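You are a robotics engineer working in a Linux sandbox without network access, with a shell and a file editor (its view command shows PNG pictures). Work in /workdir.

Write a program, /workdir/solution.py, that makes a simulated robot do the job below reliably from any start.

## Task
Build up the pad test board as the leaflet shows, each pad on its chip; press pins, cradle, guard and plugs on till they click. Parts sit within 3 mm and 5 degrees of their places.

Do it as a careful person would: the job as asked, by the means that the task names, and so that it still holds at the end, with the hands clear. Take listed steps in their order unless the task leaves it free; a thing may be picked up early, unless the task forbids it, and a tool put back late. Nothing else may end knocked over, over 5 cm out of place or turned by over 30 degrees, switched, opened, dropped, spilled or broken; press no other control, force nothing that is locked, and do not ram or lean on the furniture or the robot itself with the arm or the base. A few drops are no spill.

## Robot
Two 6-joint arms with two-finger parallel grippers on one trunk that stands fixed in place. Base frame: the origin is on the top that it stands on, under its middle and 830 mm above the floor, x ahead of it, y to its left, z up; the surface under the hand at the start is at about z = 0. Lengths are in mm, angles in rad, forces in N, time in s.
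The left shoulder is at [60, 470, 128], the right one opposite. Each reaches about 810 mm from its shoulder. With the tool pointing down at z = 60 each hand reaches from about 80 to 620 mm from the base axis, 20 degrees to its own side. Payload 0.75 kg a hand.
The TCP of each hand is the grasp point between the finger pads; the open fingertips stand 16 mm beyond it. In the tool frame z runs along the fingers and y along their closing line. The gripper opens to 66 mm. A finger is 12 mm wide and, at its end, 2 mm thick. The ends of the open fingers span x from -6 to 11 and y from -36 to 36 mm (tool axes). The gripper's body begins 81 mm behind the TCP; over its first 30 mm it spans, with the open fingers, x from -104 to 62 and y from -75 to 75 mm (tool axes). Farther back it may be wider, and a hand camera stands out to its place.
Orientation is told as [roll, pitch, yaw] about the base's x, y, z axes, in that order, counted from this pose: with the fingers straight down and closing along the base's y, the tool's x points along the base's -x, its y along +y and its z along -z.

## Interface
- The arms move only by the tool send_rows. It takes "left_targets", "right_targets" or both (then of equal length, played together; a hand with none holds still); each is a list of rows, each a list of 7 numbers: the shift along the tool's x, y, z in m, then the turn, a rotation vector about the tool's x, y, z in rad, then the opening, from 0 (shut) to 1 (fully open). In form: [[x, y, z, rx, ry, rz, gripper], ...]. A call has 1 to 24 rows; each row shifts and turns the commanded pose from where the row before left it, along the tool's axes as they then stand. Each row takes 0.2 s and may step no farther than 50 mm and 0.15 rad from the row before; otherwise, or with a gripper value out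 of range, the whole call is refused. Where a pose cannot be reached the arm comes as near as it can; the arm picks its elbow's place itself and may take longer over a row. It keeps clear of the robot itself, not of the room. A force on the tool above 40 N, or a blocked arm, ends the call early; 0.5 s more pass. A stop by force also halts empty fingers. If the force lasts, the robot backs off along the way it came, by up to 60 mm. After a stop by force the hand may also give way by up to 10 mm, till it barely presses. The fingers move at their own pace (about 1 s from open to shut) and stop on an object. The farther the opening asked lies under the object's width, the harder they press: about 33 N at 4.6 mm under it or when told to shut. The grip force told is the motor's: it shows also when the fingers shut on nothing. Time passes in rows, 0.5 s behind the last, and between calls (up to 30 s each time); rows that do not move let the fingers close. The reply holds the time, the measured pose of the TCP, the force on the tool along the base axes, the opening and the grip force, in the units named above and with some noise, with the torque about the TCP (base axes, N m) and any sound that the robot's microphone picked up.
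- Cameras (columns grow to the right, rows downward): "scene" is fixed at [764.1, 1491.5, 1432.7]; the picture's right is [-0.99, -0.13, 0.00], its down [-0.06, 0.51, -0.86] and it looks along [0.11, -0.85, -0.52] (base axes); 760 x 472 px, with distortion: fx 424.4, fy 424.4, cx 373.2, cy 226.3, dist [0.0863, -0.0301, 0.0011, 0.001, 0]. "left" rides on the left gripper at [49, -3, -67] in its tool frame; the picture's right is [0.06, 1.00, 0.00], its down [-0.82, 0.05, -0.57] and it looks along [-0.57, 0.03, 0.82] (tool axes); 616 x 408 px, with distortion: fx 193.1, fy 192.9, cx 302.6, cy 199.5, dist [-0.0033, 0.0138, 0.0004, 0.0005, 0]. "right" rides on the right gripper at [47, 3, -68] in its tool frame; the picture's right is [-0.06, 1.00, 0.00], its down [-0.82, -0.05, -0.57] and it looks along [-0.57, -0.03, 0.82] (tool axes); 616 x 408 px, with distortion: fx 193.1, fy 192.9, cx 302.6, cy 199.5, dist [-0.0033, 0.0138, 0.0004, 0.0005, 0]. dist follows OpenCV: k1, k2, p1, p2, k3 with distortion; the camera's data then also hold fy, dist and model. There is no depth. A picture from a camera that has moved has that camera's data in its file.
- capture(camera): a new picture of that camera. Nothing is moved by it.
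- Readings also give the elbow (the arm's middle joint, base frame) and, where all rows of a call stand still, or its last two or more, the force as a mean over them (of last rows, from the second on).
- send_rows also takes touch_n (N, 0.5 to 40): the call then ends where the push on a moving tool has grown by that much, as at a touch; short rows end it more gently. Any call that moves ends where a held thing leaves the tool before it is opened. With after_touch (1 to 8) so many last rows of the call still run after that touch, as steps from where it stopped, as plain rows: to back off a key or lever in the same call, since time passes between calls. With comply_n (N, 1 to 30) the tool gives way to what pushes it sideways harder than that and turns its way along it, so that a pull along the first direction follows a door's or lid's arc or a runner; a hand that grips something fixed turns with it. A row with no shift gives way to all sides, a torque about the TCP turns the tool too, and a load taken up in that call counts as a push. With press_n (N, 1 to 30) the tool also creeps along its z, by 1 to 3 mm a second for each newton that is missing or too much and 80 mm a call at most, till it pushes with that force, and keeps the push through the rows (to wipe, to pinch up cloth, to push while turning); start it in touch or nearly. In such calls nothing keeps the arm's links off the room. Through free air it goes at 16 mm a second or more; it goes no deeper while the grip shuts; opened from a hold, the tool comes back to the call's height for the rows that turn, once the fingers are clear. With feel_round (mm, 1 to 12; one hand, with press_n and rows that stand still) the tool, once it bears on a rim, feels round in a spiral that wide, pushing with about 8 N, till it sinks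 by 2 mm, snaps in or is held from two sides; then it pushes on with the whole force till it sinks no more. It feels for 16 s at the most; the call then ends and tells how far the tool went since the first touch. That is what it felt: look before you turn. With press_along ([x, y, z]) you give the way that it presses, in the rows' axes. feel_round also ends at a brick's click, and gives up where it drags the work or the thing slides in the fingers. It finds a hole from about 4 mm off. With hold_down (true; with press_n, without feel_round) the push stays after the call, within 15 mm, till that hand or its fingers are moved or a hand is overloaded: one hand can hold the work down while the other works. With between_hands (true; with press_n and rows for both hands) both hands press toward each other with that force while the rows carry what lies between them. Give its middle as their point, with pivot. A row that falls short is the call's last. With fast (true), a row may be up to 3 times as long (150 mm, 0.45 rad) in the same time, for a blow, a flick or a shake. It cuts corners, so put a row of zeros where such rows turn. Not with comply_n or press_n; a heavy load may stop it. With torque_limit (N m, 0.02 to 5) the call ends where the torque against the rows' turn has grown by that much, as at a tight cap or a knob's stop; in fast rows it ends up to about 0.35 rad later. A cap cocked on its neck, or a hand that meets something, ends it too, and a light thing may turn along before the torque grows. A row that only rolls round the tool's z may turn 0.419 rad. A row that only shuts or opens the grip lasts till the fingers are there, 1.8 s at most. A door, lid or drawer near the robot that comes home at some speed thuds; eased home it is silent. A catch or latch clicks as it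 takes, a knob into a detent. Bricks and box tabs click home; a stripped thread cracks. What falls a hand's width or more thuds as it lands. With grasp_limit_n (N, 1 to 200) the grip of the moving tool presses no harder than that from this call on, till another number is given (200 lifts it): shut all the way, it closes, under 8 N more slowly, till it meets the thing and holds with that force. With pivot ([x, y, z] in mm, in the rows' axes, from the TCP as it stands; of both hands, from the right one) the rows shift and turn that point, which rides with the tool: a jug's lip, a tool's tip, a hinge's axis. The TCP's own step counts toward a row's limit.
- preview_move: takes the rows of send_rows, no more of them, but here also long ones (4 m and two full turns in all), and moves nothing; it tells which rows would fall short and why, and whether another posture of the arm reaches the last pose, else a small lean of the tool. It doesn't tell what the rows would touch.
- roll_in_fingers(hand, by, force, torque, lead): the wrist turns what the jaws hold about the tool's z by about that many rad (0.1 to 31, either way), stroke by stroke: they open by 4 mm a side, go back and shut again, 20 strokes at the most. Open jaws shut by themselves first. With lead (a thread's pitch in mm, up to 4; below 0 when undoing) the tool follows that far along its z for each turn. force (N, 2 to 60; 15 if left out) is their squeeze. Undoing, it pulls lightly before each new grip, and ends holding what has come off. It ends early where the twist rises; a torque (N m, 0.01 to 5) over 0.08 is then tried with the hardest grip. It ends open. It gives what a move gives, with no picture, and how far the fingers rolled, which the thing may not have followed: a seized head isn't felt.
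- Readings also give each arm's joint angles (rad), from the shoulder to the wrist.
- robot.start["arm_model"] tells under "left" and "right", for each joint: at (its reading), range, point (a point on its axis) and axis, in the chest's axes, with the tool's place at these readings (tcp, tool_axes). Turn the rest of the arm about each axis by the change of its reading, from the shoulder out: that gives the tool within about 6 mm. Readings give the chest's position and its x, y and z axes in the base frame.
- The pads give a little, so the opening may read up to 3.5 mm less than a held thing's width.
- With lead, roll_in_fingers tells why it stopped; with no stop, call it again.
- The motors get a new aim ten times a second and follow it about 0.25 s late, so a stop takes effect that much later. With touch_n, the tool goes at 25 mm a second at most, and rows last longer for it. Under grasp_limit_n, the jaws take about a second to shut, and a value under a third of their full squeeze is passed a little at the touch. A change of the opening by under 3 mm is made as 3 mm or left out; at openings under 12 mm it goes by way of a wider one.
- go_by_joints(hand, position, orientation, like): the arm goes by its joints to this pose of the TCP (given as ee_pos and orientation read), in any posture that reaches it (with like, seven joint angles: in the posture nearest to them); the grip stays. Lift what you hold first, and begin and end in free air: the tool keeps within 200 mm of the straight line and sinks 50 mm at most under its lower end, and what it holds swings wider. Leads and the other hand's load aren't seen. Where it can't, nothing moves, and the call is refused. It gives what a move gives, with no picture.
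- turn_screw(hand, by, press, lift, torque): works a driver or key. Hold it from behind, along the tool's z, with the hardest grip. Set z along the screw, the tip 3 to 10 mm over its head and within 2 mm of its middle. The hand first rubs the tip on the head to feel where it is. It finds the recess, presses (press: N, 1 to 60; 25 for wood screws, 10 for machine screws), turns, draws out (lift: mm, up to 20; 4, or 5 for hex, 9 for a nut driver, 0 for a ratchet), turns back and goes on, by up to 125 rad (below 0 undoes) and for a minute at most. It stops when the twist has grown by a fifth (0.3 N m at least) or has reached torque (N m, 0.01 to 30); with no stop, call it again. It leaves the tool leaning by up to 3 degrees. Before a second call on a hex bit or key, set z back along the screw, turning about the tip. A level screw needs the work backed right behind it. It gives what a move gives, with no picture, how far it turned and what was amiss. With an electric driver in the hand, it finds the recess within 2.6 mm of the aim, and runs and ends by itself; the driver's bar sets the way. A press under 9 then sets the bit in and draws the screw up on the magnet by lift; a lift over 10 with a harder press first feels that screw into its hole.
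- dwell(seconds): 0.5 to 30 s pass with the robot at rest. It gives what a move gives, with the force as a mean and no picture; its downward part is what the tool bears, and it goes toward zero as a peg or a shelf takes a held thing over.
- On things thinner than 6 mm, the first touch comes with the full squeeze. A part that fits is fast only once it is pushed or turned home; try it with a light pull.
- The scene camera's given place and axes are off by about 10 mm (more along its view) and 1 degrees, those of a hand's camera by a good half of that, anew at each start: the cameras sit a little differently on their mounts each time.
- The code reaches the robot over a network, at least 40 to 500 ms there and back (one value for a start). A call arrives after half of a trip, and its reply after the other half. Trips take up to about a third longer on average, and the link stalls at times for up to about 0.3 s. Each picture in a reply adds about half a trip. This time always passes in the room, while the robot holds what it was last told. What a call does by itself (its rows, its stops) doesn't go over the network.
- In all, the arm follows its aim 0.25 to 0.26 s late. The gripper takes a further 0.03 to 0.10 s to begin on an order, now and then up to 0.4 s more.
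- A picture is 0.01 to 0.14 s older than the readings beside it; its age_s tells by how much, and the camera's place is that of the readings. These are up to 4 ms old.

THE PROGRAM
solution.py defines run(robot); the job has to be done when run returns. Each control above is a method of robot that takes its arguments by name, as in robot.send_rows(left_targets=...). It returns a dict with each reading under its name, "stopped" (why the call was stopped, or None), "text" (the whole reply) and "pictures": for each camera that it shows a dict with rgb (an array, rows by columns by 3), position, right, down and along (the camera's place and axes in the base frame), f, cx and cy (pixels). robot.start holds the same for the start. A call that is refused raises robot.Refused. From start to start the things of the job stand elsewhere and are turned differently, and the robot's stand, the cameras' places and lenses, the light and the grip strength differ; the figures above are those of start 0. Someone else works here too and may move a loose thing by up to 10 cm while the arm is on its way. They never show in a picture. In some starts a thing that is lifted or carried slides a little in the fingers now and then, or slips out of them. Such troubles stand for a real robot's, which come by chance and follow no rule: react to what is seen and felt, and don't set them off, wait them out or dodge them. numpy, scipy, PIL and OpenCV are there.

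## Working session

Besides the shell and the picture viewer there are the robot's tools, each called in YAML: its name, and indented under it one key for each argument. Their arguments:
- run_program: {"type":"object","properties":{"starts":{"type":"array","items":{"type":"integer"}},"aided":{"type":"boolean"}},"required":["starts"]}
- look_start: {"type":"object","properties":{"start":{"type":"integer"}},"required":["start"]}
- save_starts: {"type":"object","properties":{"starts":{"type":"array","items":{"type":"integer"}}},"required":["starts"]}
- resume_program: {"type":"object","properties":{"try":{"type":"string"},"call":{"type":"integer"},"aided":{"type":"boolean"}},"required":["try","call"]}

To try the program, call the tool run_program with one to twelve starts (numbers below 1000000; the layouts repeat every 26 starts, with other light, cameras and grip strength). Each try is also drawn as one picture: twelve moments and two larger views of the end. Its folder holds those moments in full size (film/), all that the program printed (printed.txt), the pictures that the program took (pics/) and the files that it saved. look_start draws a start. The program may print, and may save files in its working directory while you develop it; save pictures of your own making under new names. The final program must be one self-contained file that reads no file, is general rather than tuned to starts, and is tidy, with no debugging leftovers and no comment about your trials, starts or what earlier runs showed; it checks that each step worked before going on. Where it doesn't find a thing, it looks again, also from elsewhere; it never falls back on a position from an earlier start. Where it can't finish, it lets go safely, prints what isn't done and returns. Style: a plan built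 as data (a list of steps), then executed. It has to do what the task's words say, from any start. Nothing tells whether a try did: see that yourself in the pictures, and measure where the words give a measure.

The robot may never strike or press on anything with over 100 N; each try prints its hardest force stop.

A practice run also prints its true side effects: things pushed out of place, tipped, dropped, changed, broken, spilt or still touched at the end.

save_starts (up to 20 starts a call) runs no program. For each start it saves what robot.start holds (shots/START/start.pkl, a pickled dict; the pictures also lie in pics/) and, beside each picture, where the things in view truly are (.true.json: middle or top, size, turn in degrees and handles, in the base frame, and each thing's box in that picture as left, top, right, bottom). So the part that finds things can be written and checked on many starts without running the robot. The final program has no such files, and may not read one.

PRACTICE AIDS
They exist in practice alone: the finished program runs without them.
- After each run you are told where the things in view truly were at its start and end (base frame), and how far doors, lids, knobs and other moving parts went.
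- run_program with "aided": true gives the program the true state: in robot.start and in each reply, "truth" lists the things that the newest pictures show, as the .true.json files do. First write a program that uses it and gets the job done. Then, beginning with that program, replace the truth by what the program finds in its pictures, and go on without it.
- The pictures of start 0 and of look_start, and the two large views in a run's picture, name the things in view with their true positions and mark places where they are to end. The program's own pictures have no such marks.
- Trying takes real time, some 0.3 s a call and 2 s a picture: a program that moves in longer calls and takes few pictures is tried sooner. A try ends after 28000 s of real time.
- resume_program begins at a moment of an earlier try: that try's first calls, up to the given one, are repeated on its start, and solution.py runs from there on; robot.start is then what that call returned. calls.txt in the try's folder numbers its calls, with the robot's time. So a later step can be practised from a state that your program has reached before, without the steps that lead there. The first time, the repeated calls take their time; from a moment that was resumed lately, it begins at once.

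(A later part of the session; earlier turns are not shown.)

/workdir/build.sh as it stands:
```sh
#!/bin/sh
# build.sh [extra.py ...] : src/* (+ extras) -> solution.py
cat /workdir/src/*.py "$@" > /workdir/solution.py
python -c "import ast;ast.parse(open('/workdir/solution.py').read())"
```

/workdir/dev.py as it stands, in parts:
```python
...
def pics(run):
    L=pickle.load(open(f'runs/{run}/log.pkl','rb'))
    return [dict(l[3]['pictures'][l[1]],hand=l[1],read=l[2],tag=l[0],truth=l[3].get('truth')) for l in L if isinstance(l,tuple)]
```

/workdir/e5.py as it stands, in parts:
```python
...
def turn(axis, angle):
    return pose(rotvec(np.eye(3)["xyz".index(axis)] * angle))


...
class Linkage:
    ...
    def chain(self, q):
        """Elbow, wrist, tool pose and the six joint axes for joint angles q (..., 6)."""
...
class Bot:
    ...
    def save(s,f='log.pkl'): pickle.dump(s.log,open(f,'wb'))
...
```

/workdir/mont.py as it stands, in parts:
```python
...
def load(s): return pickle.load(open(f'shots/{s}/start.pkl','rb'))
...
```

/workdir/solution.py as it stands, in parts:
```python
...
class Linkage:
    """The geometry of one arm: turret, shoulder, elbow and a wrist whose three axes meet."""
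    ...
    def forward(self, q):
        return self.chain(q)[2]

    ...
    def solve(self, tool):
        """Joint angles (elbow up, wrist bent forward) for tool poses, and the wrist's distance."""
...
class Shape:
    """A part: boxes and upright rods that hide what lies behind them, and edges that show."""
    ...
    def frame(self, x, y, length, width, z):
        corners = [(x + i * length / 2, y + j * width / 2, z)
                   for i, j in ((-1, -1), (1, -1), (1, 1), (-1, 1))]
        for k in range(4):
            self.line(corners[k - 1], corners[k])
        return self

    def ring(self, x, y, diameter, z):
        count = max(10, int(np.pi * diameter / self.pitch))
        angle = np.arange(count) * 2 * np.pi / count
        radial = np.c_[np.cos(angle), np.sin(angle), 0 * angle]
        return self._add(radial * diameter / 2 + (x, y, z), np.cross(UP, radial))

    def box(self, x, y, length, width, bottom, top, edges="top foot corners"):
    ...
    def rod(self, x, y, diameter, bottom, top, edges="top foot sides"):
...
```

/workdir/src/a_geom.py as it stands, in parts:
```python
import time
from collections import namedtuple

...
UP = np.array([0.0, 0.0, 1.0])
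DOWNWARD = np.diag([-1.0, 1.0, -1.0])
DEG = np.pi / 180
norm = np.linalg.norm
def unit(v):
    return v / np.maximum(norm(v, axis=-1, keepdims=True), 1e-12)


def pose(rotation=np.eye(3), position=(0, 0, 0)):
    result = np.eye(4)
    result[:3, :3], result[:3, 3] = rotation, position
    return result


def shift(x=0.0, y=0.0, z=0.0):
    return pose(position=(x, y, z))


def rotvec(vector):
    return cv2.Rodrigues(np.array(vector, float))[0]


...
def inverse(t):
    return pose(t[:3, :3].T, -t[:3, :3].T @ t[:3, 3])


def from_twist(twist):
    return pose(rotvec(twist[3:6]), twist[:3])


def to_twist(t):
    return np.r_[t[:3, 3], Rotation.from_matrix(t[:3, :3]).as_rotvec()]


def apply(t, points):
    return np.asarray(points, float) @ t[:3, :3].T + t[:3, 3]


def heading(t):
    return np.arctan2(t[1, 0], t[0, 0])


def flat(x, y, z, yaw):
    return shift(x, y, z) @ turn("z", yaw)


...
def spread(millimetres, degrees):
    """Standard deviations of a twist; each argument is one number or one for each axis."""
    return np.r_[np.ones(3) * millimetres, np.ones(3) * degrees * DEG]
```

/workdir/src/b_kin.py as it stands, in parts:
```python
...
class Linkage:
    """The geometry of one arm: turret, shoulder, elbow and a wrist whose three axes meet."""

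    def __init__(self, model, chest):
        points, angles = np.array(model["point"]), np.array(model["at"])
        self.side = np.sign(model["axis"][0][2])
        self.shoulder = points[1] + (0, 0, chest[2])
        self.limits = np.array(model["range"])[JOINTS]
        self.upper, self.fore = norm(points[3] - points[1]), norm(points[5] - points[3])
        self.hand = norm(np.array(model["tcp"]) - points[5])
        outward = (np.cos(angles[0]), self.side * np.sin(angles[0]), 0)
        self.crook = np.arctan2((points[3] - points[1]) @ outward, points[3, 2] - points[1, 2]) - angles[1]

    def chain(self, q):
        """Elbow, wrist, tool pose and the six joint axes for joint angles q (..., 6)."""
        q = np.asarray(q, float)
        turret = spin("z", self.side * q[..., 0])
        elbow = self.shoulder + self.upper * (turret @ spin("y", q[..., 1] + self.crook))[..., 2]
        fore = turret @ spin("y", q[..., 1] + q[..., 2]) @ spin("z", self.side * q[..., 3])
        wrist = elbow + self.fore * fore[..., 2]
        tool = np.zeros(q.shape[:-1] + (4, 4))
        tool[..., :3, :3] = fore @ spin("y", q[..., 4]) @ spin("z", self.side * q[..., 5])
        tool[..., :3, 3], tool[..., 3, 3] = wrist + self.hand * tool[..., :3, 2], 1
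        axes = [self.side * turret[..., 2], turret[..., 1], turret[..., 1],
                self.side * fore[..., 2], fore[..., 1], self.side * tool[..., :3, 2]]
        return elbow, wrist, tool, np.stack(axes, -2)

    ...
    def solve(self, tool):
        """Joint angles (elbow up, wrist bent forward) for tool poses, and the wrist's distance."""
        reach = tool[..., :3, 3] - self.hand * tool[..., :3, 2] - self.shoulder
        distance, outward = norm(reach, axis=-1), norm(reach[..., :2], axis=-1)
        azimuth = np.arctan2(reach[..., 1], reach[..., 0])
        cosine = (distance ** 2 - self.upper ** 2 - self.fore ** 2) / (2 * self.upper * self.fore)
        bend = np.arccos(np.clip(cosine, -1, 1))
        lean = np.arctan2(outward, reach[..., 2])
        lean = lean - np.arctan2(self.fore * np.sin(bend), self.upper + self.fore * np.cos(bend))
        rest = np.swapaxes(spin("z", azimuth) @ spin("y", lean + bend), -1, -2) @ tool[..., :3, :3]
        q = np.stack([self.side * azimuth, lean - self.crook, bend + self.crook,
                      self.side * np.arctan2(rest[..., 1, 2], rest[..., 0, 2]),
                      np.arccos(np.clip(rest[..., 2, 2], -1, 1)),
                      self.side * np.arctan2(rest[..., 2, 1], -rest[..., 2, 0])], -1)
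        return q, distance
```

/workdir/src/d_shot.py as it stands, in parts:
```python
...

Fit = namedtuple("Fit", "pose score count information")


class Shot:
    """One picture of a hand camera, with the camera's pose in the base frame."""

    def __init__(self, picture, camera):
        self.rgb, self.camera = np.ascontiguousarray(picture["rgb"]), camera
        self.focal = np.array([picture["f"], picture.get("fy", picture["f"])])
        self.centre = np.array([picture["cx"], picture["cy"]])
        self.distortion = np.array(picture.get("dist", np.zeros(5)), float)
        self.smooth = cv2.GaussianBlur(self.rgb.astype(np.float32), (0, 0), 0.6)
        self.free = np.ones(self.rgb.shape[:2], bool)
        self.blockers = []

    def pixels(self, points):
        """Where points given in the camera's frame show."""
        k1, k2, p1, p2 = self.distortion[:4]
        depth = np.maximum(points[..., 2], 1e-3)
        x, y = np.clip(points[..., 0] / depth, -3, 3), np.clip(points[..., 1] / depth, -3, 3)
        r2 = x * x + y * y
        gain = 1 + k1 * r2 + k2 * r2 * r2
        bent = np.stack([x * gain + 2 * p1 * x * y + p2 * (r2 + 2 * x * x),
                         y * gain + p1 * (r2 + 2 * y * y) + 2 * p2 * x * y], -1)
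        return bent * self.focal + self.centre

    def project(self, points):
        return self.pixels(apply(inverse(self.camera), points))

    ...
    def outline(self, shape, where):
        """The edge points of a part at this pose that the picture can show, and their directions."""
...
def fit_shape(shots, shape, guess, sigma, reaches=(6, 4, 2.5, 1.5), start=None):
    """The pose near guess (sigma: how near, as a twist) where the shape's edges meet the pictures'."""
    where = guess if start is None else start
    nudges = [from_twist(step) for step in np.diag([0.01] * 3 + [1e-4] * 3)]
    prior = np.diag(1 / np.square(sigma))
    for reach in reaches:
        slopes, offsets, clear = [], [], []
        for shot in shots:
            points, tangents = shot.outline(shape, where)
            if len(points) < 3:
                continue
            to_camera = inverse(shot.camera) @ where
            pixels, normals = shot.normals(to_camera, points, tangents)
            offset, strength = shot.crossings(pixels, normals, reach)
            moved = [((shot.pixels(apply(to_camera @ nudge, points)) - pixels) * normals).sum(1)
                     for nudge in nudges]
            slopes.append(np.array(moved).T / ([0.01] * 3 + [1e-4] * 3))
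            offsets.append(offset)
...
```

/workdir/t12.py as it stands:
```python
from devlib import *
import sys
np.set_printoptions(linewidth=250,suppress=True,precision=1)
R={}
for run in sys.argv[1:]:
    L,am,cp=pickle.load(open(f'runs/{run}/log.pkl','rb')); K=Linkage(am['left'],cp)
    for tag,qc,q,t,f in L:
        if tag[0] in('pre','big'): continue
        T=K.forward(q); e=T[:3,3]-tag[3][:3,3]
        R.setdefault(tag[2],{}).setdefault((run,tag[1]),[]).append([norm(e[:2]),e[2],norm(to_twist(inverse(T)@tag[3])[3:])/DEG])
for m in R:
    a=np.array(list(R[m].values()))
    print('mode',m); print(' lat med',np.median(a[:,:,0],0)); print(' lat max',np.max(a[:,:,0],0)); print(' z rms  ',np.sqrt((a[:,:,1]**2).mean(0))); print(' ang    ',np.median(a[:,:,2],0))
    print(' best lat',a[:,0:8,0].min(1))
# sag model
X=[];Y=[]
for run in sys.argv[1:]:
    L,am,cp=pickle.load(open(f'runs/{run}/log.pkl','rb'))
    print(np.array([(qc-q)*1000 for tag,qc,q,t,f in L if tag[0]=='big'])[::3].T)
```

```bash
cd /workdir
cat > src/f_arm.py <<'EOF'


# ---------------------------------------------------------------- arm control

OPEN = 66.0
PLAY = np.array([2.5, 15, 4, 2.5, 3, 3.5]) / 1000
SAG = np.array([0, -12, -9, 0, 0, 0]) / 1000
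NOTICEABLE = np.array([0.5, 1.5, 0.7, 1.5, 1.5, 3]) / 1000


class Arm:
    """One arm: what it reads, what it was last told, and how both differ from the truth."""

    def __init__(self, robot, name):
        self.robot, self.name = robot, name
        self.link = Linkage(robot.start["arm_model"][name], robot.start["chest position"])
        self.offsets, self.width = np.zeros(6), OPEN
        self.mount = inverse(self.read(robot.start)) @ camera_pose(robot.start["pictures"][name])
        self.lens = self.mount
        self.aim, self.slack = self.angles + SAG, np.zeros(6)

    def read(self, reply):
        orientation = Rotation.from_euler("xyz", reply[self.name + "_orientation"]).as_matrix()
        tool = pose(orientation @ DOWNWARD, reply[self.name + "_ee_pos"])
        self.angles = self.link.solve(tool)[0]
        self.opening = reply[self.name + "_opening"]
        self.force = np.array(reply[self.name + "_ft_force"])
        self.reply = reply
        return tool

    @property
    def q(self):
        return self.angles + self.offsets

    @property
    def tool(self):
        return self.link.forward(self.q)

    def send(self, aims, rest=0, **options):
        """Take the motors' aim through these joint angles, then rest; False if it was cut short."""
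        steps = []
        for aim in aims:
            count = 1
            while True:
                poses = self.link.forward(np.linspace(self.aim, aim, count + 1))
                moves = np.array([to_twist(inverse(a) @ b) for a, b in zip(poses, poses[1:])])
                if norm(moves[:, :3], axis=1).max() < 48 and norm(moves[:, 3:], axis=1).max() < 0.145:
                    break
                count += 1
            steps.extend(moves)
            self.aim = aim
        rows = [[*(step[:3] / 1000).tolist(), *step[3:].tolist(), float(self.width / OPEN)]
                for step in steps + [np.zeros(6)] * rest]
        for first in range(0, len(rows), 24):
            self.read(self.robot.send_rows(**{self.name + "_targets": rows[first:first + 24]}, **options))
            cut_short = self.reply["stopped"] or "out of reach" in self.reply["text"]
            if cut_short or "press_n" in options:
                self.aim, self.slack = self.angles + SAG, np.zeros(6)
                return not cut_short
        return True

    def follow(self, path, rest=1, **options):
        """Go through joint angles, leading each joint by the play that its friction causes."""
        path = np.vstack([self.q, path])
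        bias, slack, aims = self.aim - self.q - self.slack, self.slack, []
        for before, after in zip(path, path[1:]):
            slack = np.where(np.abs(after - before) > NOTICEABLE, np.sign(after - before) * PLAY, slack / 2)
            aims.append(after + bias + slack)
        done = self.send(aims, rest, **options)
        if done:
            short = np.where(np.abs(path[-1] - path[0]) > 0.05, -0.3 * slack, path[-1] - self.q)
            self.slack = np.clip(slack + short, -PLAY, PLAY)
            self.aim = self.angles + SAG + np.clip(self.aim - self.angles - SAG, -0.05, 0.05)
        return done

    def line(self, target, pace=25.0, **options):
        """Move the tool straight to a pose, by pace mm a row."""
        return self.follow(self.link.solve(between(self.tool, target, pace))[0], **options)

    def settle(self, target, across=0.5, along=1.0, tries=8, point=(0, 0, 0)):
        """Creep until a point of the tool is where it belongs at the target pose."""
        for attempt in range(tries + 1):
            error = apply(target, point) - apply(self.tool, point)
            level = norm(to_twist(inverse(self.tool) @ target)[3:]) < 1.2 * DEG
            close = level and norm(error[:2]) < across and abs(error[2]) < along
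            if close or attempt == tries:
                return close
            if level:
                levers = self.link.levers(self.q, apply(self.tool, point))[0][:3]
                step = np.r_[np.linalg.solve(levers.T, error), 0, 0, 0]
            else:
                step = self.link.solve(target)[0] - self.q
            if not self.follow([self.q + (0.8 if norm(error) < 3 else 1) * step]):
                return False

    def grip(self, width, **options):
        self.width = np.clip(width, 0, OPEN)
        return self.send([], 1, **options)

    def look(self):
        self.read(self.robot.dwell(seconds=0.5))
        picture = self.robot.capture(camera=self.name)["pictures"][self.name]
        return Shot(picture, self, self.link.solve(camera_pose(picture) @ inverse(self.mount))[0])
EOF
python - <<'EOF'
import re
p='/workdir/src/a_geom.py'; s=open(p).read()
s+='''

def between(start, end, pace):
    """Poses on the straight way from start to end, without the first."""
    rotation = to_twist(inverse(start) @ end)[3:]
    way = end[:3, 3] - start[:3, 3]
    count = int(max(norm(way) / pace, norm(rotation) * 250 / pace)) + 1
    return np.array([pose(start[:3, :3] @ rotvec(rotation * share), start[:3, 3] + way * share)
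                     for share in np.arange(1, count + 1) / count])
'''
open(p,'w').write(s)
p='/workdir/src/d_shot.py'; s=open(p).read()
s=s.replace('''class Shot:
    """One picture of a hand camera, with the camera's pose in the base frame."""

    def __init__(self, picture, camera):
        self.rgb, self.camera = np.ascontiguousarray(picture["rgb"]), camera
''','''def camera_pose(picture):
    u, _, v = np.linalg.svd(np.array([picture["right"], picture["down"], picture["along"]]).T)
    return pose(u @ v, picture["position"])


class Shot:
    """One picture of a hand camera, with the arm's joint readings and opening at that moment."""

    def __init__(self, picture, arm, angles):
        self.rgb = np.ascontiguousarray(picture["rgb"])
        self.arm, self.angles, self.opening = arm, angles, arm.opening
''').replace('''        self.free = np.ones(self.rgb.shape[:2], bool)
        self.blockers = []
''','''        self.blockers = []
        self.refresh()

    def refresh(self):
        """Place the camera and mask the fingers, by what is now known about the arm."""
        self.tool = self.arm.link.forward(self.angles + self.arm.offsets)
        self.camera = self.tool @ self.arm.lens
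        covered = np.zeros(self.rgb.shape[:2], np.uint8)
        for side in (-1, 1):
            corners = (FINGER_RIM + (0, self.opening / 2, 0)) * (1, side, 1)
            rim = self.pixels(apply(inverse(self.arm.lens), corners))
            rim = np.vstack([rim[0] + 900 * unit(rim[0] - rim[1]), rim, rim[-1] + (900 * side, 0)])
            cv2.fillPoly(covered, [np.rint(np.vstack([rim, (900 * side, 2000)])).astype(np.int32)], 1)
        self.free = cv2.dilate(covered, np.ones((7, 7), np.uint8)) == 0
''').replace('''Fit = namedtuple("Fit", "pose score count information")
''','''Fit = namedtuple("Fit", "pose score count information")
FINGER_RIM = np.array([(-18.1, 4.6, -30), (-1.4, 0, 16.4), (8.4, 0, 16.4), (8.4, 2, 16.4),
                       (13.6, 13.7, -10), (24, 24, -20)])
''')
open(p,'w').write(s)
EOF
cat > src/e_parts.py <<'EOF'


# ---------------------------------------------------------------- the parts

def finger_shape(opening):
    shape = Shape(1.2)
    for side in (-1, 1):
        near, far, root, back, shoulder = (np.array(
            [(8.35, -0.1, 16.35), (-1.37, -0.1, 16.38), (-18.1, 4.6, -30), (8.35, 2.04, 16.35),
             (13.6, 13.7, -10)]) + (0, opening / 2, 0)) * (1, side, 1)
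        shape.line(near, far).line(far, root).line(back, shoulder)
    return shape


def board_shape(pitch):
    shape = Shape(pitch).box(0, 0, 198.5, 114.3, 0, 15.7, "top").frame(0, 0, 180, 100, 17.6)
    for x, top in ((-36, 23.6), (0, 25.6), (36, 21.6)):
        shape.box(x, 12, 26, 26, 17.6, top, "top")
    for side in (-1, 1):
        for y in (-6, 30):
            shape.rod(side * 66, y, 10.5, 17.6, 29.1, "top sides").ring(side * 66, y, 4.2, 29.1)
        shape.rod(side * 74, 12, 5.9, 17.6, 38, "sides")
    for x in (-40, 0, 40):
        shape.rod(x, -39, 16, 17.6, 29.7).ring(x, -39, 4.4, 29.7)
    return shape
EOF
cat > t14.py <<'EOF'
from devlib import *
np.set_printoptions(linewidth=200,suppress=True,precision=2)
class R: pass
D=pickle.load(open('v/cal.pkl','rb')); ims=[]
for run in('008_start2','008_start19','008_start7'):
    r=R(); r.start=pickle.load(open(f'runs/{run}/log.pkl','rb'))[0]; PP=pics(run)
    for h in('left','right'):
        a=Arm(r,h); d=D[run,h]; a.offsets=d['x'][:6]; a.lens=a.mount@from_twist(d['x'][6:]); obs=[]
        for p in PP:
            if p['hand']==h and p['tag']=='finger':
                a.opening=p['read'][h+'_opening']; s=Shot(p,a,a.link.solve(camera_pose(p)@inverse(a.mount))[0])
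                if len(obs) in(0,4):
                    im=(255*(s.rgb/255.)**.5).astype(np.uint8); im[cv2.morphologyEx(s.free.astype(np.uint8),cv2.MORPH_GRADIENT,np.ones((2,2)))>0]=(255,0,255); ims.append(im[130:330])
                s.free[:]=True
                f=fit_shape([s],finger_shape(a.opening),s.tool,spread(5,1),(4,3,2,1.5)); obs.append((inverse(s.camera)@f.pose,f.information,a.opening,f.score))
        def root(I,mm,deg): return np.linalg.cholesky(np.linalg.inv(np.linalg.inv(I/2+1e-9*np.eye(6))+np.diag(spread(mm,deg)**2))).T
        F=[(o[0],root(o[1],.1,.05)) for o in obs[:6] if o[3]>.6]; B=[(q,rel,root(I,.5,.2)) for q,rel,I,*_ in d['obs']]
        for mode in('ba','finger','joint'):
            def fun(x):
                L=a.mount@from_twist(x[6:12]); TB=flat(x[12],x[13],0,x[14])@d['TB']
                r=[x/np.r_[[.06]*6,spread(7,.6),1,1,.003]]
                if mode!='ba': r+=[W@to_twist(L@rel) for rel,W in F]
                if mode!='finger': r+=[W@to_twist(inverse(a.link.forward(q+x[:6])@L@rel)@TB) for q,rel,W in B]
                return np.concatenate(r)
            o=least_squares(fun,np.r_[d['x'],0,0,0]); x=o.x
            L=a.mount@from_twist(x[6:12])
            print(run,h,mode,L[:3,3],x[9:12]/DEG,'tip in cam',apply(inverse(L),(3,0,16)),'chi',round((o.fun**2).sum(),1),len(o.fun))
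        print([round(o[3],2) for o in obs],[o[2] for o in obs])
save('v/a.png',ims,2)
EOF
python t14.py
```

```text
008_start2 left ba [ 42.6   -4.57 -50.54] [-0.04 -0.28 -0.41] tip in cam [ 2.57 -5.78 77.31] chi 134.5 225
008_start2 left finger [ 41.75  -6.35 -50.8 ] [-0.08 -0.01 -0.33] tip in cam [ 4.02 -6.59 77.1 ] chi 9.5 51
008_start2 left joint [ 41.66  -6.11 -50.9 ] [ 0.1  -0.11 -0.26] tip in cam [ 3.91 -6.5  77.14] chi 211.0 261
[0.98, 0.99, 0.99, 0.99, 0.99, 0.99, 0.47] [66.0, 52.9, 40.0, 30.0, 19.9, 10.0, 0.0]
008_start2 right ba [ 49.27   1.95 -76.49] [ 0.06 -0.13 -0.19] tip in cam [  1.03 -15.35 102.28] chi 175.4 231
008_start2 right finger [ 50.56   2.39 -75.23] [-0.03 -0.27 -0.17] tip in cam [  0.91 -13.72 101.98] chi 6.7 51
008_start2 right joint [ 50.66   2.15 -75.33] [-0.14 -0.14 -0.2 ] tip in cam [  0.93 -13.91 102.1 ] chi 236.3 267
[0.96, 0.98, 0.98, 0.99, 0.98, 0.98, 0.56] [66.0, 52.9, 40.0, 30.0, 19.9, 10.0, 0.0]
008_start19 left ba [ 49.71   2.59 -65.25] [0.03 0.43 0.28] tip in cam [-6.23 -8.81 93.13] chi 117.5 231
008_start19 left finger [ 50.47   1.32 -64.73] [0.06 0.52 0.32] tip in cam [-5.16 -7.77 93.19] chi 5.4 51
008_start19 left joint [ 50.58   1.4  -64.64] [-0.1   0.53  0.4 ] tip in cam [-5.28 -7.89 93.16] chi 181.7 267
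[0.99, 0.99, 0.98, 0.98, 0.97, 0.96, 0.68] [65.9, 52.9, 40.0, 29.9, 20.2, 10.1, 0.0]
008_start19 right ba [ 53.32   5.18 -79.42] [-0.11  0.34  0.32] tip in cam [ -3.03 -13.76 107.07] chi 137.1 213
008_start19 right finger [ 52.75   5.98 -78.43] [-0.14  0.23  0.18] tip in cam [ -3.63 -13.68 105.96] chi 7.4 51
008_start19 right joint [ 52.75   5.66 -79.02] [0.   0.38 0.1 ] tip in cam [ -3.57 -13.76 106.46] chi 162.5 249
[0.97, 0.96, 0.97, 0.97, 0.98, 0.97, 0.62] [65.9, 52.9, 40.0, 29.9, 20.2, 10.1, 0.0]
008_start7 left ba [ 46.39  -6.3  -68.95] [-0.4  -0.21 -0.09] tip in cam [  3.99 -13.82  94.51] chi 92.9 231
008_start7 left finger [ 45.67  -7.85 -69.63] [-0.47  0.19 -0.38] tip in cam [  5.   -14.82  94.71] chi 4.2 51
008_start7 left joint [ 45.49  -7.7  -69.63] [-0.29  0.16 -0.31] tip in cam [  4.9  -14.68  94.65] chi 142.8 267
[0.98, 0.97, 0.97, 0.98, 0.98, 0.98, 0.57] [66.1, 52.9, 40.0, 30.1, 20.0, 10.1, 0.0]
008_start7 right ba [ 39.81   7.64 -61.81] [-0.12 -0.65 -0.33] tip in cam [ -4.4  -14.51  85.08] chi 72.0 231
008_start7 right finger [ 40.45   8.21 -61.39] [-0.14 -0.91 -0.11] tip in cam [ -4.6  -13.73  85.14] chi 7.9 51
008_start7 right joint [ 40.49   8.11 -61.4 ] [-0.2  -0.84 -0.11] tip in cam [ -4.59 -13.8   85.15] chi 89.6 267
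[0.95, 0.97, 0.97, 0.95, 0.96, 0.96, 0.39] [66.1, 52.9, 40.0, 30.1, 20.0, 10.1, 0.0]
```

View /workdir/v/a.png

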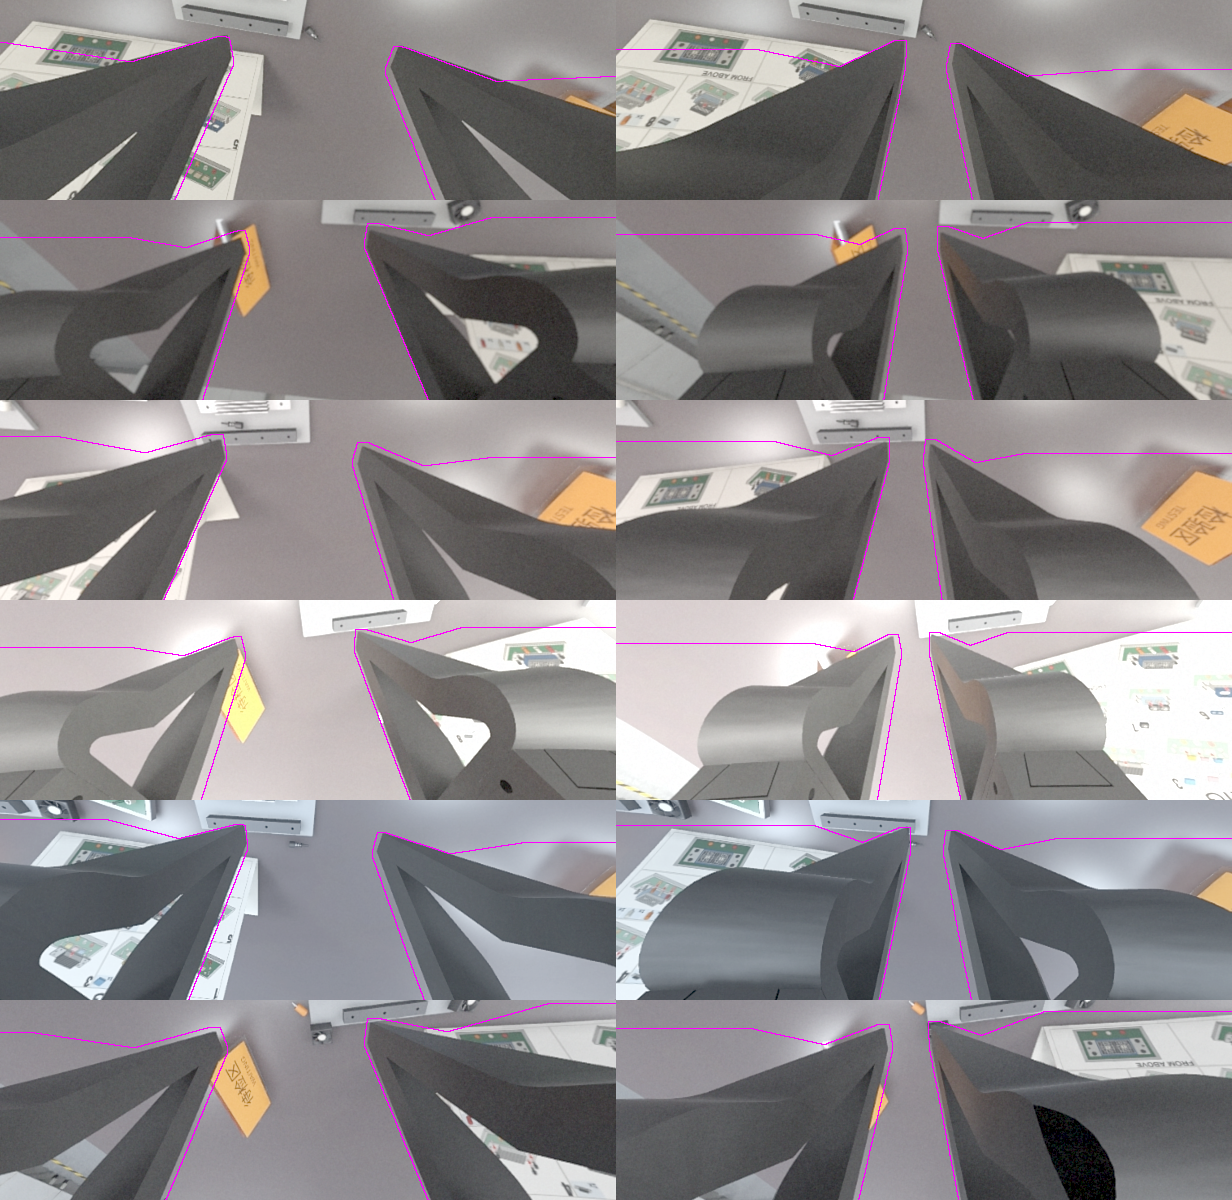

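```bash
cd /workdir && python - <<'EOF'
p='/workdir/src/b_kin.py'; s=open(p).read()
s=s.replace('''    """The geometry of one arm: turret, shoulder, elbow and a wrist whose three axes meet."""
''','''    """The geometry of one arm: turret, shoulder, elbow and a wrist whose three axes meet.

    Joint angles are those that the motors read; offsets and tip tell how the real arm differs."""
''')
s=s.replace('''        self.hand = norm(np.array(model["tcp"]) - points[5])
''','''        self.hand = norm(np.array(model["tcp"]) - points[5]) * UP
        self.offsets, self.tip = np.zeros(6), np.zeros(3)
''')
s=s.replace("q = np.asarray(q, float)\n","q = q + self.offsets\n")
s=s.replace("wrist + self.hand * tool[..., :3, 2], 1","wrist + tool[..., :3, :3] @ (self.hand + self.tip), 1")
s=s.replace("tool[..., :3, 3] - self.hand * tool[..., :3, 2] - self.shoulder","tool[..., :3, 3] - tool[..., :3, :3] @ (self.hand + self.tip) - self.shoulder")
s=s.replace("return q, distance","return q - self.offsets, distance")
open(p,'w').write(s)
p='/workdir/src/f_arm.py'; s=open(p).read()
s=s.replace('''        self.link = Linkage(robot.start["arm_model"][name], robot.start["chest position"])
        self.offsets, self.width = np.zeros(6), OPEN
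''','''        self.told = Linkage(robot.start["arm_model"][name], robot.start["chest position"])
        self.link, self.width = copy.copy(self.told), OPEN
''')
s=s.replace('''    @property
    def q(self):
        return self.angles + self.offsets

''','')
s=s.replace("self.angles = self.link.solve(tool)[0]","self.q = self.told.solve(tool)[0]").replace("self.angles","self.q")
s=s.replace("poses = self.link.forward(np.linspace","poses = self.told.forward(np.linspace").replace("self.link.solve(camera_pose","self.told.solve(camera_pose")
open(p,'w').write(s)
p='/workdir/src/d_shot.py'; s=open(p).read()
s=s.replace("self.angles + self.arm.offsets","self.q").replace("picture, arm, angles","picture, arm, q").replace("self.angles, self.opening = arm, angles","self.q, self.opening = arm, q").replace("(24, 24, -20)","(21, 24, -27)")
open(p,'w').write(s)
p='/workdir/src/a_geom.py'; s=open(p).read()
s=s.replace("import time\n","import copy\n")
open(p,'w').write(s)
EOF
cat > src/g_calib.py <<'EOF'


# ---------------------------------------------------------------- calibration

def whitening(information, millimetres, degrees):
    """The matrix that scales a fit's error to unit noise, with an allowance for the model's flaws."""
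    covariance = np.linalg.inv(information / 2 + 1e-9 * np.eye(6))
    return np.linalg.cholesky(np.linalg.inv(covariance + np.diag(spread(millimetres, degrees) ** 2))).T


def find_lens(arm, shots):
    """Place the camera on its hand from pictures of the fingers; True if they fit."""
    rng, arm.lens = np.random.default_rng(0), arm.mount
    views = []
    for shot in shots:
        view = copy.copy(shot)
        view.camera, view.free = np.eye(4), np.ones_like(shot.free)
        view.only = finger_shape(shot.opening)
        views.append(view)
    nominal, sigma = inverse(arm.mount), spread(8, 0.6)
    best = Fit(nominal, 0, 0, None)
    for attempt in range(300):
        start = nominal @ shift(*rng.normal(size=3) * min(attempt, 7))
        fit = fit_shape(views, None, nominal, sigma, (10, 7, 4, 2.5, 1.5), start)
        best = max(best, fit, key=lambda f: f.score)
        if best.score > 0.85 and attempt > 5:
            break
    arm.lens = inverse(best.pose)
    arm.lens_fit = (arm.lens, whitening(best.information, 0.1, 0.05))
    return best.score > 0.6


def adjust(arms, sightings, board):
    """Set the arms' offsets so that all sightings of the board agree; return the board's pose."""
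    sigma = np.tile(np.r_[spread(1.2, 0)[:3], [3.5 * DEG] * 6, spread(8, 0.6)], len(arms))
    groups = [[(shot.q, seen, weight) for shot, seen, weight in sightings if shot.arm is arm]
              for arm in arms]

    def errors(x):
        result = [x[3:] / sigma, x[:3] / (50, 50, 0.3)]
        where = flat(board[0, 3] + x[0], board[1, 3] + x[1], 0, heading(board) + x[2])
        for arm, group, values in zip(arms, groups, x[3:].reshape(len(arms), -1)):
            arm.link.tip, arm.link.offsets = values[:3], values[3:9]
            arm.lens = arm.mount @ from_twist(values[9:])
            result.append(arm.lens_fit[1] @ to_twist(arm.lens @ inverse(arm.lens_fit[0])))
            if group:
                q, seen, weight = map(np.array, zip(*group))
                miss = np.linalg.inv(arm.link.forward(q) @ arm.lens @ seen) @ where
                result.append(np.einsum("nij,nj->ni", weight, to_twist(miss)).ravel())
        return np.concatenate(result)

    start = [np.r_[arm.link.tip, arm.link.offsets, to_twist(inverse(arm.mount) @ arm.lens)] for arm in arms]
    x = least_squares(errors, np.concatenate([np.zeros(3), *start]), loss="soft_l1", f_scale=2,
                      x_scale=np.r_[5, 5, 0.02, sigma]).x
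    errors(x)
    return flat(board[0, 3] + x[0], board[1, 3] + x[1], 0, heading(board) + x[2])
EOF
python - <<'EOF'
p='/workdir/src/a_geom.py'; s=open(p).read()
s=s.replace("return np.r_[t[:3, 3], Rotation.from_matrix(t[:3, :3]).as_rotvec()]","return np.concatenate([t[..., :3, 3], Rotation.from_matrix(t[..., :3, :3]).as_rotvec()], -1)")
open(p,'w').write(s)
p='/workdir/src/d_shot.py'; s=open(p).read()
s=s.replace("shot.outline(shape, where)\n            if","shot.outline(shape or shot.only, where)\n            if")
open(p,'w').write(s)
EOF
cat > t15.py <<'EOF'
from devlib import *
import time
np.set_printoptions(linewidth=200,suppress=True,precision=2)
class R: pass
D=pickle.load(open('v/cal.pkl','rb'))
for run in('008_start2','008_start19','008_start7'):
    r=R(); r.start=pickle.load(open(f'runs/{run}/log.pkl','rb'))[0]; PP=pics(run); arms=[]; S=[]
    for h in('left','right'):
        a=Arm(r,h); arms.append(a); F=[]
        for p in PP:
            if p['hand']==h and p['tag']=='finger':
                a.opening=p['read'][h+'_opening']; F.append(Shot(p,a,a.told.solve(camera_pose(p)@inverse(a.mount))[0]))
        t=time.time(); print(find_lens(a,[F[0],F[4]]),a.lens[:3,3],time.time()-t)
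        for q,rel,I,*_ in D[run,h]['obs']:
            s=R(); s.q=q; s.arm=a; S.append((s,rel,whitening(I,.5,.2)))
    TB=D[run,'left']['TB']
    for sub in(S,S[::3],S[::6]):
        t=time.time(); B=adjust(arms,sub,shift(5,5)@TB)
        e=np.array([to_twist(inverse(s.arm.link.forward(s.q)@s.arm.lens@rel)@B) for s,rel,_ in S])/spread(1,1)
        print(run,len(sub),to_twist(inverse(TB)@B)/spread(1,1),np.sqrt((e**2).mean(0)),[(a.link.tip,a.link.offsets/DEG) for a in arms],round(time.time()-t,1))
EOF
python t15.py
```

```text
True [ 41.78  -6.26 -50.83] 0.06469488143920898
True [ 50.67   2.15 -75.39] 0.06315422058105469
008_start2 71 [ 4.07  3.52  0.    0.    0.   -0.42] [0.79 0.56 0.93 0.3  0.26 0.17] [(array([0.4 , 0.85, 1.43]), array([ 0.73,  0.18, -0.52, -0.27, -2.37,  6.21])), (array([-1.62, -0.25, -0.64]), array([ 2.06,  0.83, -0.37, -6.69, -0.43, -2.68]))] 0.3
008_start2 24 [ 3.68  2.72  0.    0.    0.   -0.27] [0.96 0.67 1.01 0.33 0.28 0.15] [(array([0.8 , 0.39, 0.43]), array([ 0.67,  0.16, -0.41, -0.17, -2.4 ,  6.26])), (array([-1.56, -0.31, -0.78]), array([ 2.12,  0.85, -0.41, -6.64, -0.43, -2.73]))] 0.1
008_start2 12 [ 3.41  4.04  0.    0.    0.   -0.44] [0.98 0.93 1.42 0.29 0.23 0.16] [(array([ 0.72,  0.79, -0.2 ]), array([ 0.47,  0.45, -0.8 , -0.06, -2.24,  5.96])), (array([-1.51, -0.36,  0.12]), array([ 2.19,  1.12, -0.96, -6.9 ,  0.06, -2.53]))] 0.1
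True [ 50.51   1.49 -64.7 ] 0.06128358840942383
True [ 52.91   5.83 -78.41] 0.06019139289855957
008_start19 69 [-0.42 -0.47  0.    0.    0.   -0.05] [0.64 0.31 0.84 0.4  0.33 0.09] [(array([-0.82,  1.1 , -0.52]), array([-0.24,  0.39, -0.05,  0.62,  0.53, -0.1 ])), (array([ 0.5 , -0.58, -1.  ]), array([-0.73,  0.06, -0.02,  2.35,  0.01,  2.96]))] 0.2
008_start19 23 [-0.59 -0.13  0.    0.    0.   -0.09] [0.66 0.34 0.87 0.39 0.32 0.09] [(array([-1.01,  1.17, -0.56]), array([-0.28,  0.36, -0.01,  0.6 ,  0.51, -0.18])), (array([ 0.29, -0.94, -0.87]), array([-0.73,  0.1 , -0.05,  2.35, -0.02,  3.03]))] 0.1
008_start19 12 [-0.82  1.51  0.    0.    0.   -0.17] [0.8  0.54 1.01 0.33 0.32 0.11] [(array([-0.92,  1.25, -0.14]), array([-0.37,  0.31,  0.05,  0.45,  0.4 , -0.29])), (array([-0.13, -1.14, -0.45]), array([-0.81,  0.14, -0.11,  2.27, -0.08,  3.02]))] 0.1
True [ 45.71  -7.85 -69.71] 0.06043291091918945
True [ 40.5    8.18 -61.49] 0.1748192310333252
008_start7 72 [ 1.92  0.02  0.    0.    0.   -0.06] [0.29 0.36 0.44 0.4  0.14 0.12] [(array([0.7 , 0.93, 0.71]), array([-1.04, -0.44,  0.31,  2.16, -0.13, -0.96])), (array([-0.68, -0.24, -0.32]), array([ 0.77,  0.11,  0.22, -1.07, -1.66,  4.26]))] 0.2
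008_start7 24 [ 2.05 -0.15  0.    0.    0.   -0.01] [0.31 0.41 0.45 0.42 0.14 0.13] [(array([0.2 , 0.94, 0.92]), array([-1.  , -0.46,  0.28,  2.11, -0.12, -0.91])), (array([-0.49, -0.28, -0.41]), array([ 0.75,  0.05,  0.29, -1.07, -1.66,  4.18]))] 0.1
008_start7 12 [ 1.34 -0.45  0.    0.    0.    0.01] [0.32 0.42 0.48 0.44 0.14 0.16] [(array([0.22, 0.77, 0.67]), array([-0.92, -0.43,  0.29,  2.1 , -0.12, -0.87])), (array([-0.28, -0.09, -0.27]), array([ 0.8 , -0.08,  0.45, -1.04, -1.77,  4.17]))] 0.1
```

```bash
cd /workdir && cat > x/base.py <<'EOF'


import pickle
np.set_printoptions(linewidth=200,suppress=True,precision=2)
BOARD=board_shape(3); BOARD6=board_shape(7)
def ok_q(a,T):
    q,d=a.link.solve(T); e,w,_,_=a.link.chain(q)
    return 230<d<592 and .3<q[4]<2.05 and abs(q[3])<1.7 and abs(q[5])<2.85 and q[1]<1.15 and max(T[0,3],w[0])<400
def goto(a,T,low=150):
    if a.tool[2,3]<low-10: a.line(shift(0,0,low-a.tool[2,3])@a.tool,rest=0)
    U=shift(0,0,max(0,low-T[2,3]))@T
    if not ok_q(a,U): U=T
    q=a.link.solve(U)[0]; n=int(np.abs(q-a.q).max()/.1)+2
    a.follow(np.linspace(a.q,q,n+1)[1:])
    if U is not T and T[2,3]<low: a.line(T)
    if a.reply['stopped'] or 'reach' in a.reply['text']: print('GOTO',a.reply['text'][:200])
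def park(a): goto(a,pose(DOWNWARD,(260,a.link.shoulder[1]*1.05,300)))
def view(a,P,dist,rng,tilt=45,zmin=90,near=None,wide=.25):
    for k in range(2000):
        R=(turn('z',rng.uniform(-np.pi,np.pi))@turn('y',rng.uniform(-tilt,tilt*.4)*DEG)@turn('x',rng.uniform(-.5,.5)*tilt*DEG))[:3,:3]@DOWNWARD
        d=R@unit(np.array([rng.uniform(-.2,.0),rng.uniform(-wide,wide),1]))
        T=pose(R,P-d*rng.uniform(*dist)-R@a.lens[:3,3])
        body=apply(T,[(x,y,-81) for x in(-104,62) for y in(-75,75)])
        if T[2,3]>zmin and body[:,2].min()>60 and ok_q(a,T) and norm(T[:2,3])>130: return T
def true(reply,name): return [t for t in reply['truth'] if t['name']==name]
def calibrate(robot,n=8):
    arms=[Arm(robot,h) for h in('left','right')]; rng=np.random.default_rng(0); S=[]
    t=true(robot.start,'pad test board')[0]; B=flat(*t['centre'][:2],0,t['yaw']*DEG)
    for a in arms: park(a)
    for a in arms:
        F=[a.look()]; a.grip(20); F.append(a.look()); a.grip(66); print(find_lens(a,F),a.lens[:3,3])
        for k in range(n):
            goto(a,view(a,B[:3,3],(200,330),rng,zmin=130,wide=.5)); s=a.look(); best=fit_shape([s],BOARD6,B,spread(20,5),(10,8,6,4,3,2,1.5))
            for j in range(150):
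                if best.score>.6: break
                g=s.camera@from_twist(rng.normal(size=6)*spread(5,2.5))@inverse(s.camera)@B
                f=fit_shape([s],BOARD6,g,spread(20,5),(10,8,6,4,3,2,1.5))
                if f.score>best.score and f.count>100: best=f
            f=fit_shape([s],BOARD,best.pose,spread(20,5),(3,2,1.5,1.5))
            if f.score>.55: S.append((s,inverse(s.camera)@f.pose,whitening(f.information,.5,.25))); adjust([b for b in arms if hasattr(b,'lens_fit')],S,B)
        park(a)
    B=adjust(arms,S,B); print(len(S),B[:3,3],heading(B)/DEG,[(a.link.tip,a.link.offsets/DEG) for a in arms])
    return arms,B
def pack(s,**k): return dict(rgb=s.rgb,camera=s.camera,free=s.free,focal=s.focal,centre=s.centre,distortion=s.distortion,tool=s.tool,opening=s.opening,hand=s.arm.name,**k)
EOF
cat > x/m1.py <<'EOF'
def run(robot):
    arms,B=calibrate(robot); rng=np.random.default_rng(1); out=[]; seen={}
    for t in robot.start['truth']: seen.setdefault(t['name'],[]).append(t)
    for name,n,dist in[('gap pad',4,(130,170)),('heat sink',6,(170,220)),('push pin',6,(120,150)),('heat sink board',4,(250,330)),('fan cradle',7,(140,190)),('fan guard',7,(140,190)),('cooling fan',4,(130,160)),('sensor plug',6,(120,150)),('fan board',4,(250,330))]:
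        if name not in seen: print('missing',name); continue
        t=seen[name][0]; a=arms[int(t['centre'][1]<0)]
        if name=='fan cradle': park(arms[0])
        for k in range(n):
            T=view(a,np.array(t['centre']),dist,rng,tilt=65 if k%2 else 35,zmin=65)
            if T is None: continue
            goto(a,T,120); out.append(pack(a.look(),name=name,truth=t))
    L,R=arms; park(R)
    for yaw in(0,-90,90):
        goto(L,flat(280,130,120,yaw*DEG)@pose(DOWNWARD))
        C=turn('z',np.pi/2)@turn('y',-75*DEG)@pose(DOWNWARD); C[:3,3]=(280,-60,190)
        goto(R,C); s=R.look(); L.read(R.reply); out.append(pack(s,name='hand',truth=L.tool,q=L.link.chain(L.q)[:2]))
    pickle.dump(out,open('views.pkl','wb'))
EOF
./build.sh x/base.py x/m1.py
```

```text
(no output)
```

run_program:
  starts: [2]
  aided: true

```text
start 2: the program ran to its end; ended at 620 s after 304 calls; force stops 0; side effects: none; picture: runs/011_start2/film.png
truly, at the start (base frame, mm): pad test board middle [240.0, 20.0, 22.0], turned -90.0 degrees; gap pad middle [200.0, 273.0, 19.0], turned -90.0 degrees; gap pad middle [199.0, 208.0, 18.0], turned -90.0 degrees; gap pad middle [200.0, 338.0, 20.0], turned -90.0 degrees; heat sink middle [277.0, 273.0, 23.0], turned -90.0 degrees; cooling fan middle [272.0, -194.0, 18.0], turned 172.0 degrees; cooling fan middle [328.0, -131.0, 18.0], turned -58.0 degrees; push pin middle [302.0, 125.0, 6.0], turned 89.0 degrees; push pin middle [363.0, 414.0, 6.0], turned -54.0 degrees; push pin middle [153.0, 184.0, 12.0], turned 164.0 degrees; fan cradle middle [178.0, -151.0, 20.0], turned 41.0 degrees; fan guard middle [265.0, -380.0, 15.0], turned 25.0 degrees; sensor plug middle [190.0, -327.0, 14.0], turned 28.0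 degrees; sensor plug middle [259.0, -275.0, 14.0], turned 72.0 degrees; sensor plug middle [65.0, -228.0, 7.0], turned -154.0 degrees; test board leaflet middle [523.0, 110.0, 133.0], turned -90.0 degrees
truly, at the end (base frame, mm): pad test board middle [240.0, 20.0, 22.0], turned -90.0 degrees; gap pad middle [200.0, 273.0, 19.0], turned -90.0 degrees; gap pad middle [199.0, 208.0, 18.0], turned -90.0 degrees; gap pad middle [200.0, 338.0, 20.0], turned -90.0 degrees; heat sink middle [277.0, 273.0, 23.0], turned -90.0 degrees; cooling fan middle [272.0, -194.0, 18.0], turned 172.0 degrees; cooling fan middle [328.0, -131.0, 18.0], turned -58.0 degrees; push pin middle [302.0, 125.0, 6.0], turned 89.0 degrees; push pin middle [186.0, 177.0, 14.0], turned 147.0 degrees; push pin middle [153.0, 184.0, 12.0], turned 164.0 degrees; fan cradle middle [178.0, -151.0, 20.0], turned 41.0 degrees; fan guard middle [265.0, -380.0, 15.0], turned 25.0 degrees; sensor plug middle [190.0, -327.0, 14.0], turned 28.0 degrees; sensor plug middle [259.0, -275.0, 14.0], turned 72.0 degrees; sensor plug middle [65.0, -228.0, 7.0], turned -154.0 degrees; heat sink board middle [265.0, 273.0, 13.0], turned -90.0 degrees
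True [ 41.81  -6.25 -50.9 ]
True [ 50.63   2.15 -75.39]
16 [242.91  17.73   0.  ] -90.22715654459807 [(array([0.69, 0.63, 0.72]), array([ 0.66,  0.14, -0.4 , -0.15, -2.33,  6.25])), (array([-1.37, -0.43, -0.04]), array([ 2.16,  0.93, -0.63, -6.67, -0.45, -2.71]))]
missing heat sink board
missing fan board
```

```bash
cd /workdir && cat >> devlib.py <<'EOF'
def unpack(d):
    s=Shot.__new__(Shot); s.__dict__.update(d); s.smooth=cv2.GaussianBlur(s.rgb.astype(np.float32),(0,0),.6); s.blockers=[]; return s
def crop(s,P,half,size=300,gamma=.6,upright=True):
    """virtual camera aimed at P, upright"""
    C=s.camera[:3,3]; z=unit(np.array(P)-C); x=unit(np.cross(z,UP)); y=np.cross(z,x); g=np.linspace(-half,half,size)
    X=np.array(P)+g[None,:,None]*x+g[:,None,None]*y
    o=cv2.remap(s.rgb,s.project(X).astype(np.float32),None,cv2.INTER_CUBIC)
    return (255*(o/255.)**gamma).astype(np.uint8)
EOF
cat > t16.py <<'EOF'
from devlib import *
V=[unpack(d) for d in pickle.load(open('runs/011_start2/views.pkl','rb'))]
ims=[]
for name,half,idx in[('gap pad',28,(0,1,2,3)),('heat sink',95,(1,3,5,0)),('push pin',28,(0,1,3,5)),('fan cradle',62,(1,3,5,0)),('fan guard',62,(1,3,5,0)),('cooling fan',36,(1,3)),('sensor plug',22,(1,3))]:
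    S=[s for s in V if s.name==name]
    ims+=[crop(S[i],np.array(S[i].truth['centre'])+(2,-2,0),half,280) for i in idx]
save('v/a.png',ims,4)
ims=[]
for s in V:
    if s.name=='hand':
        im=(255*(s.rgb/255.)**.5).astype(np.uint8)
        for z in(16,-10,-30,-50,-81,-111,-150,-200):
            for x in(-100,-50,0,50): cv2.circle(im,tuple(s.project(apply(s.truth,(x,0,z))).round().astype(int).tolist()),1,(255,0,255),-1)
            for y in(-75,-35,35,75): cv2.circle(im,tuple(s.project(apply(s.truth,(0,y,z))).round().astype(int).tolist()),1,(0,255,0),-1)
        ims.append(cv2.resize(im[::-1,::-1][60:,160:460],None,fx=1.6,fy=1.6))
save('v/b.png',ims,3)
EOF
python t16.py
```

```text
(no output)
```

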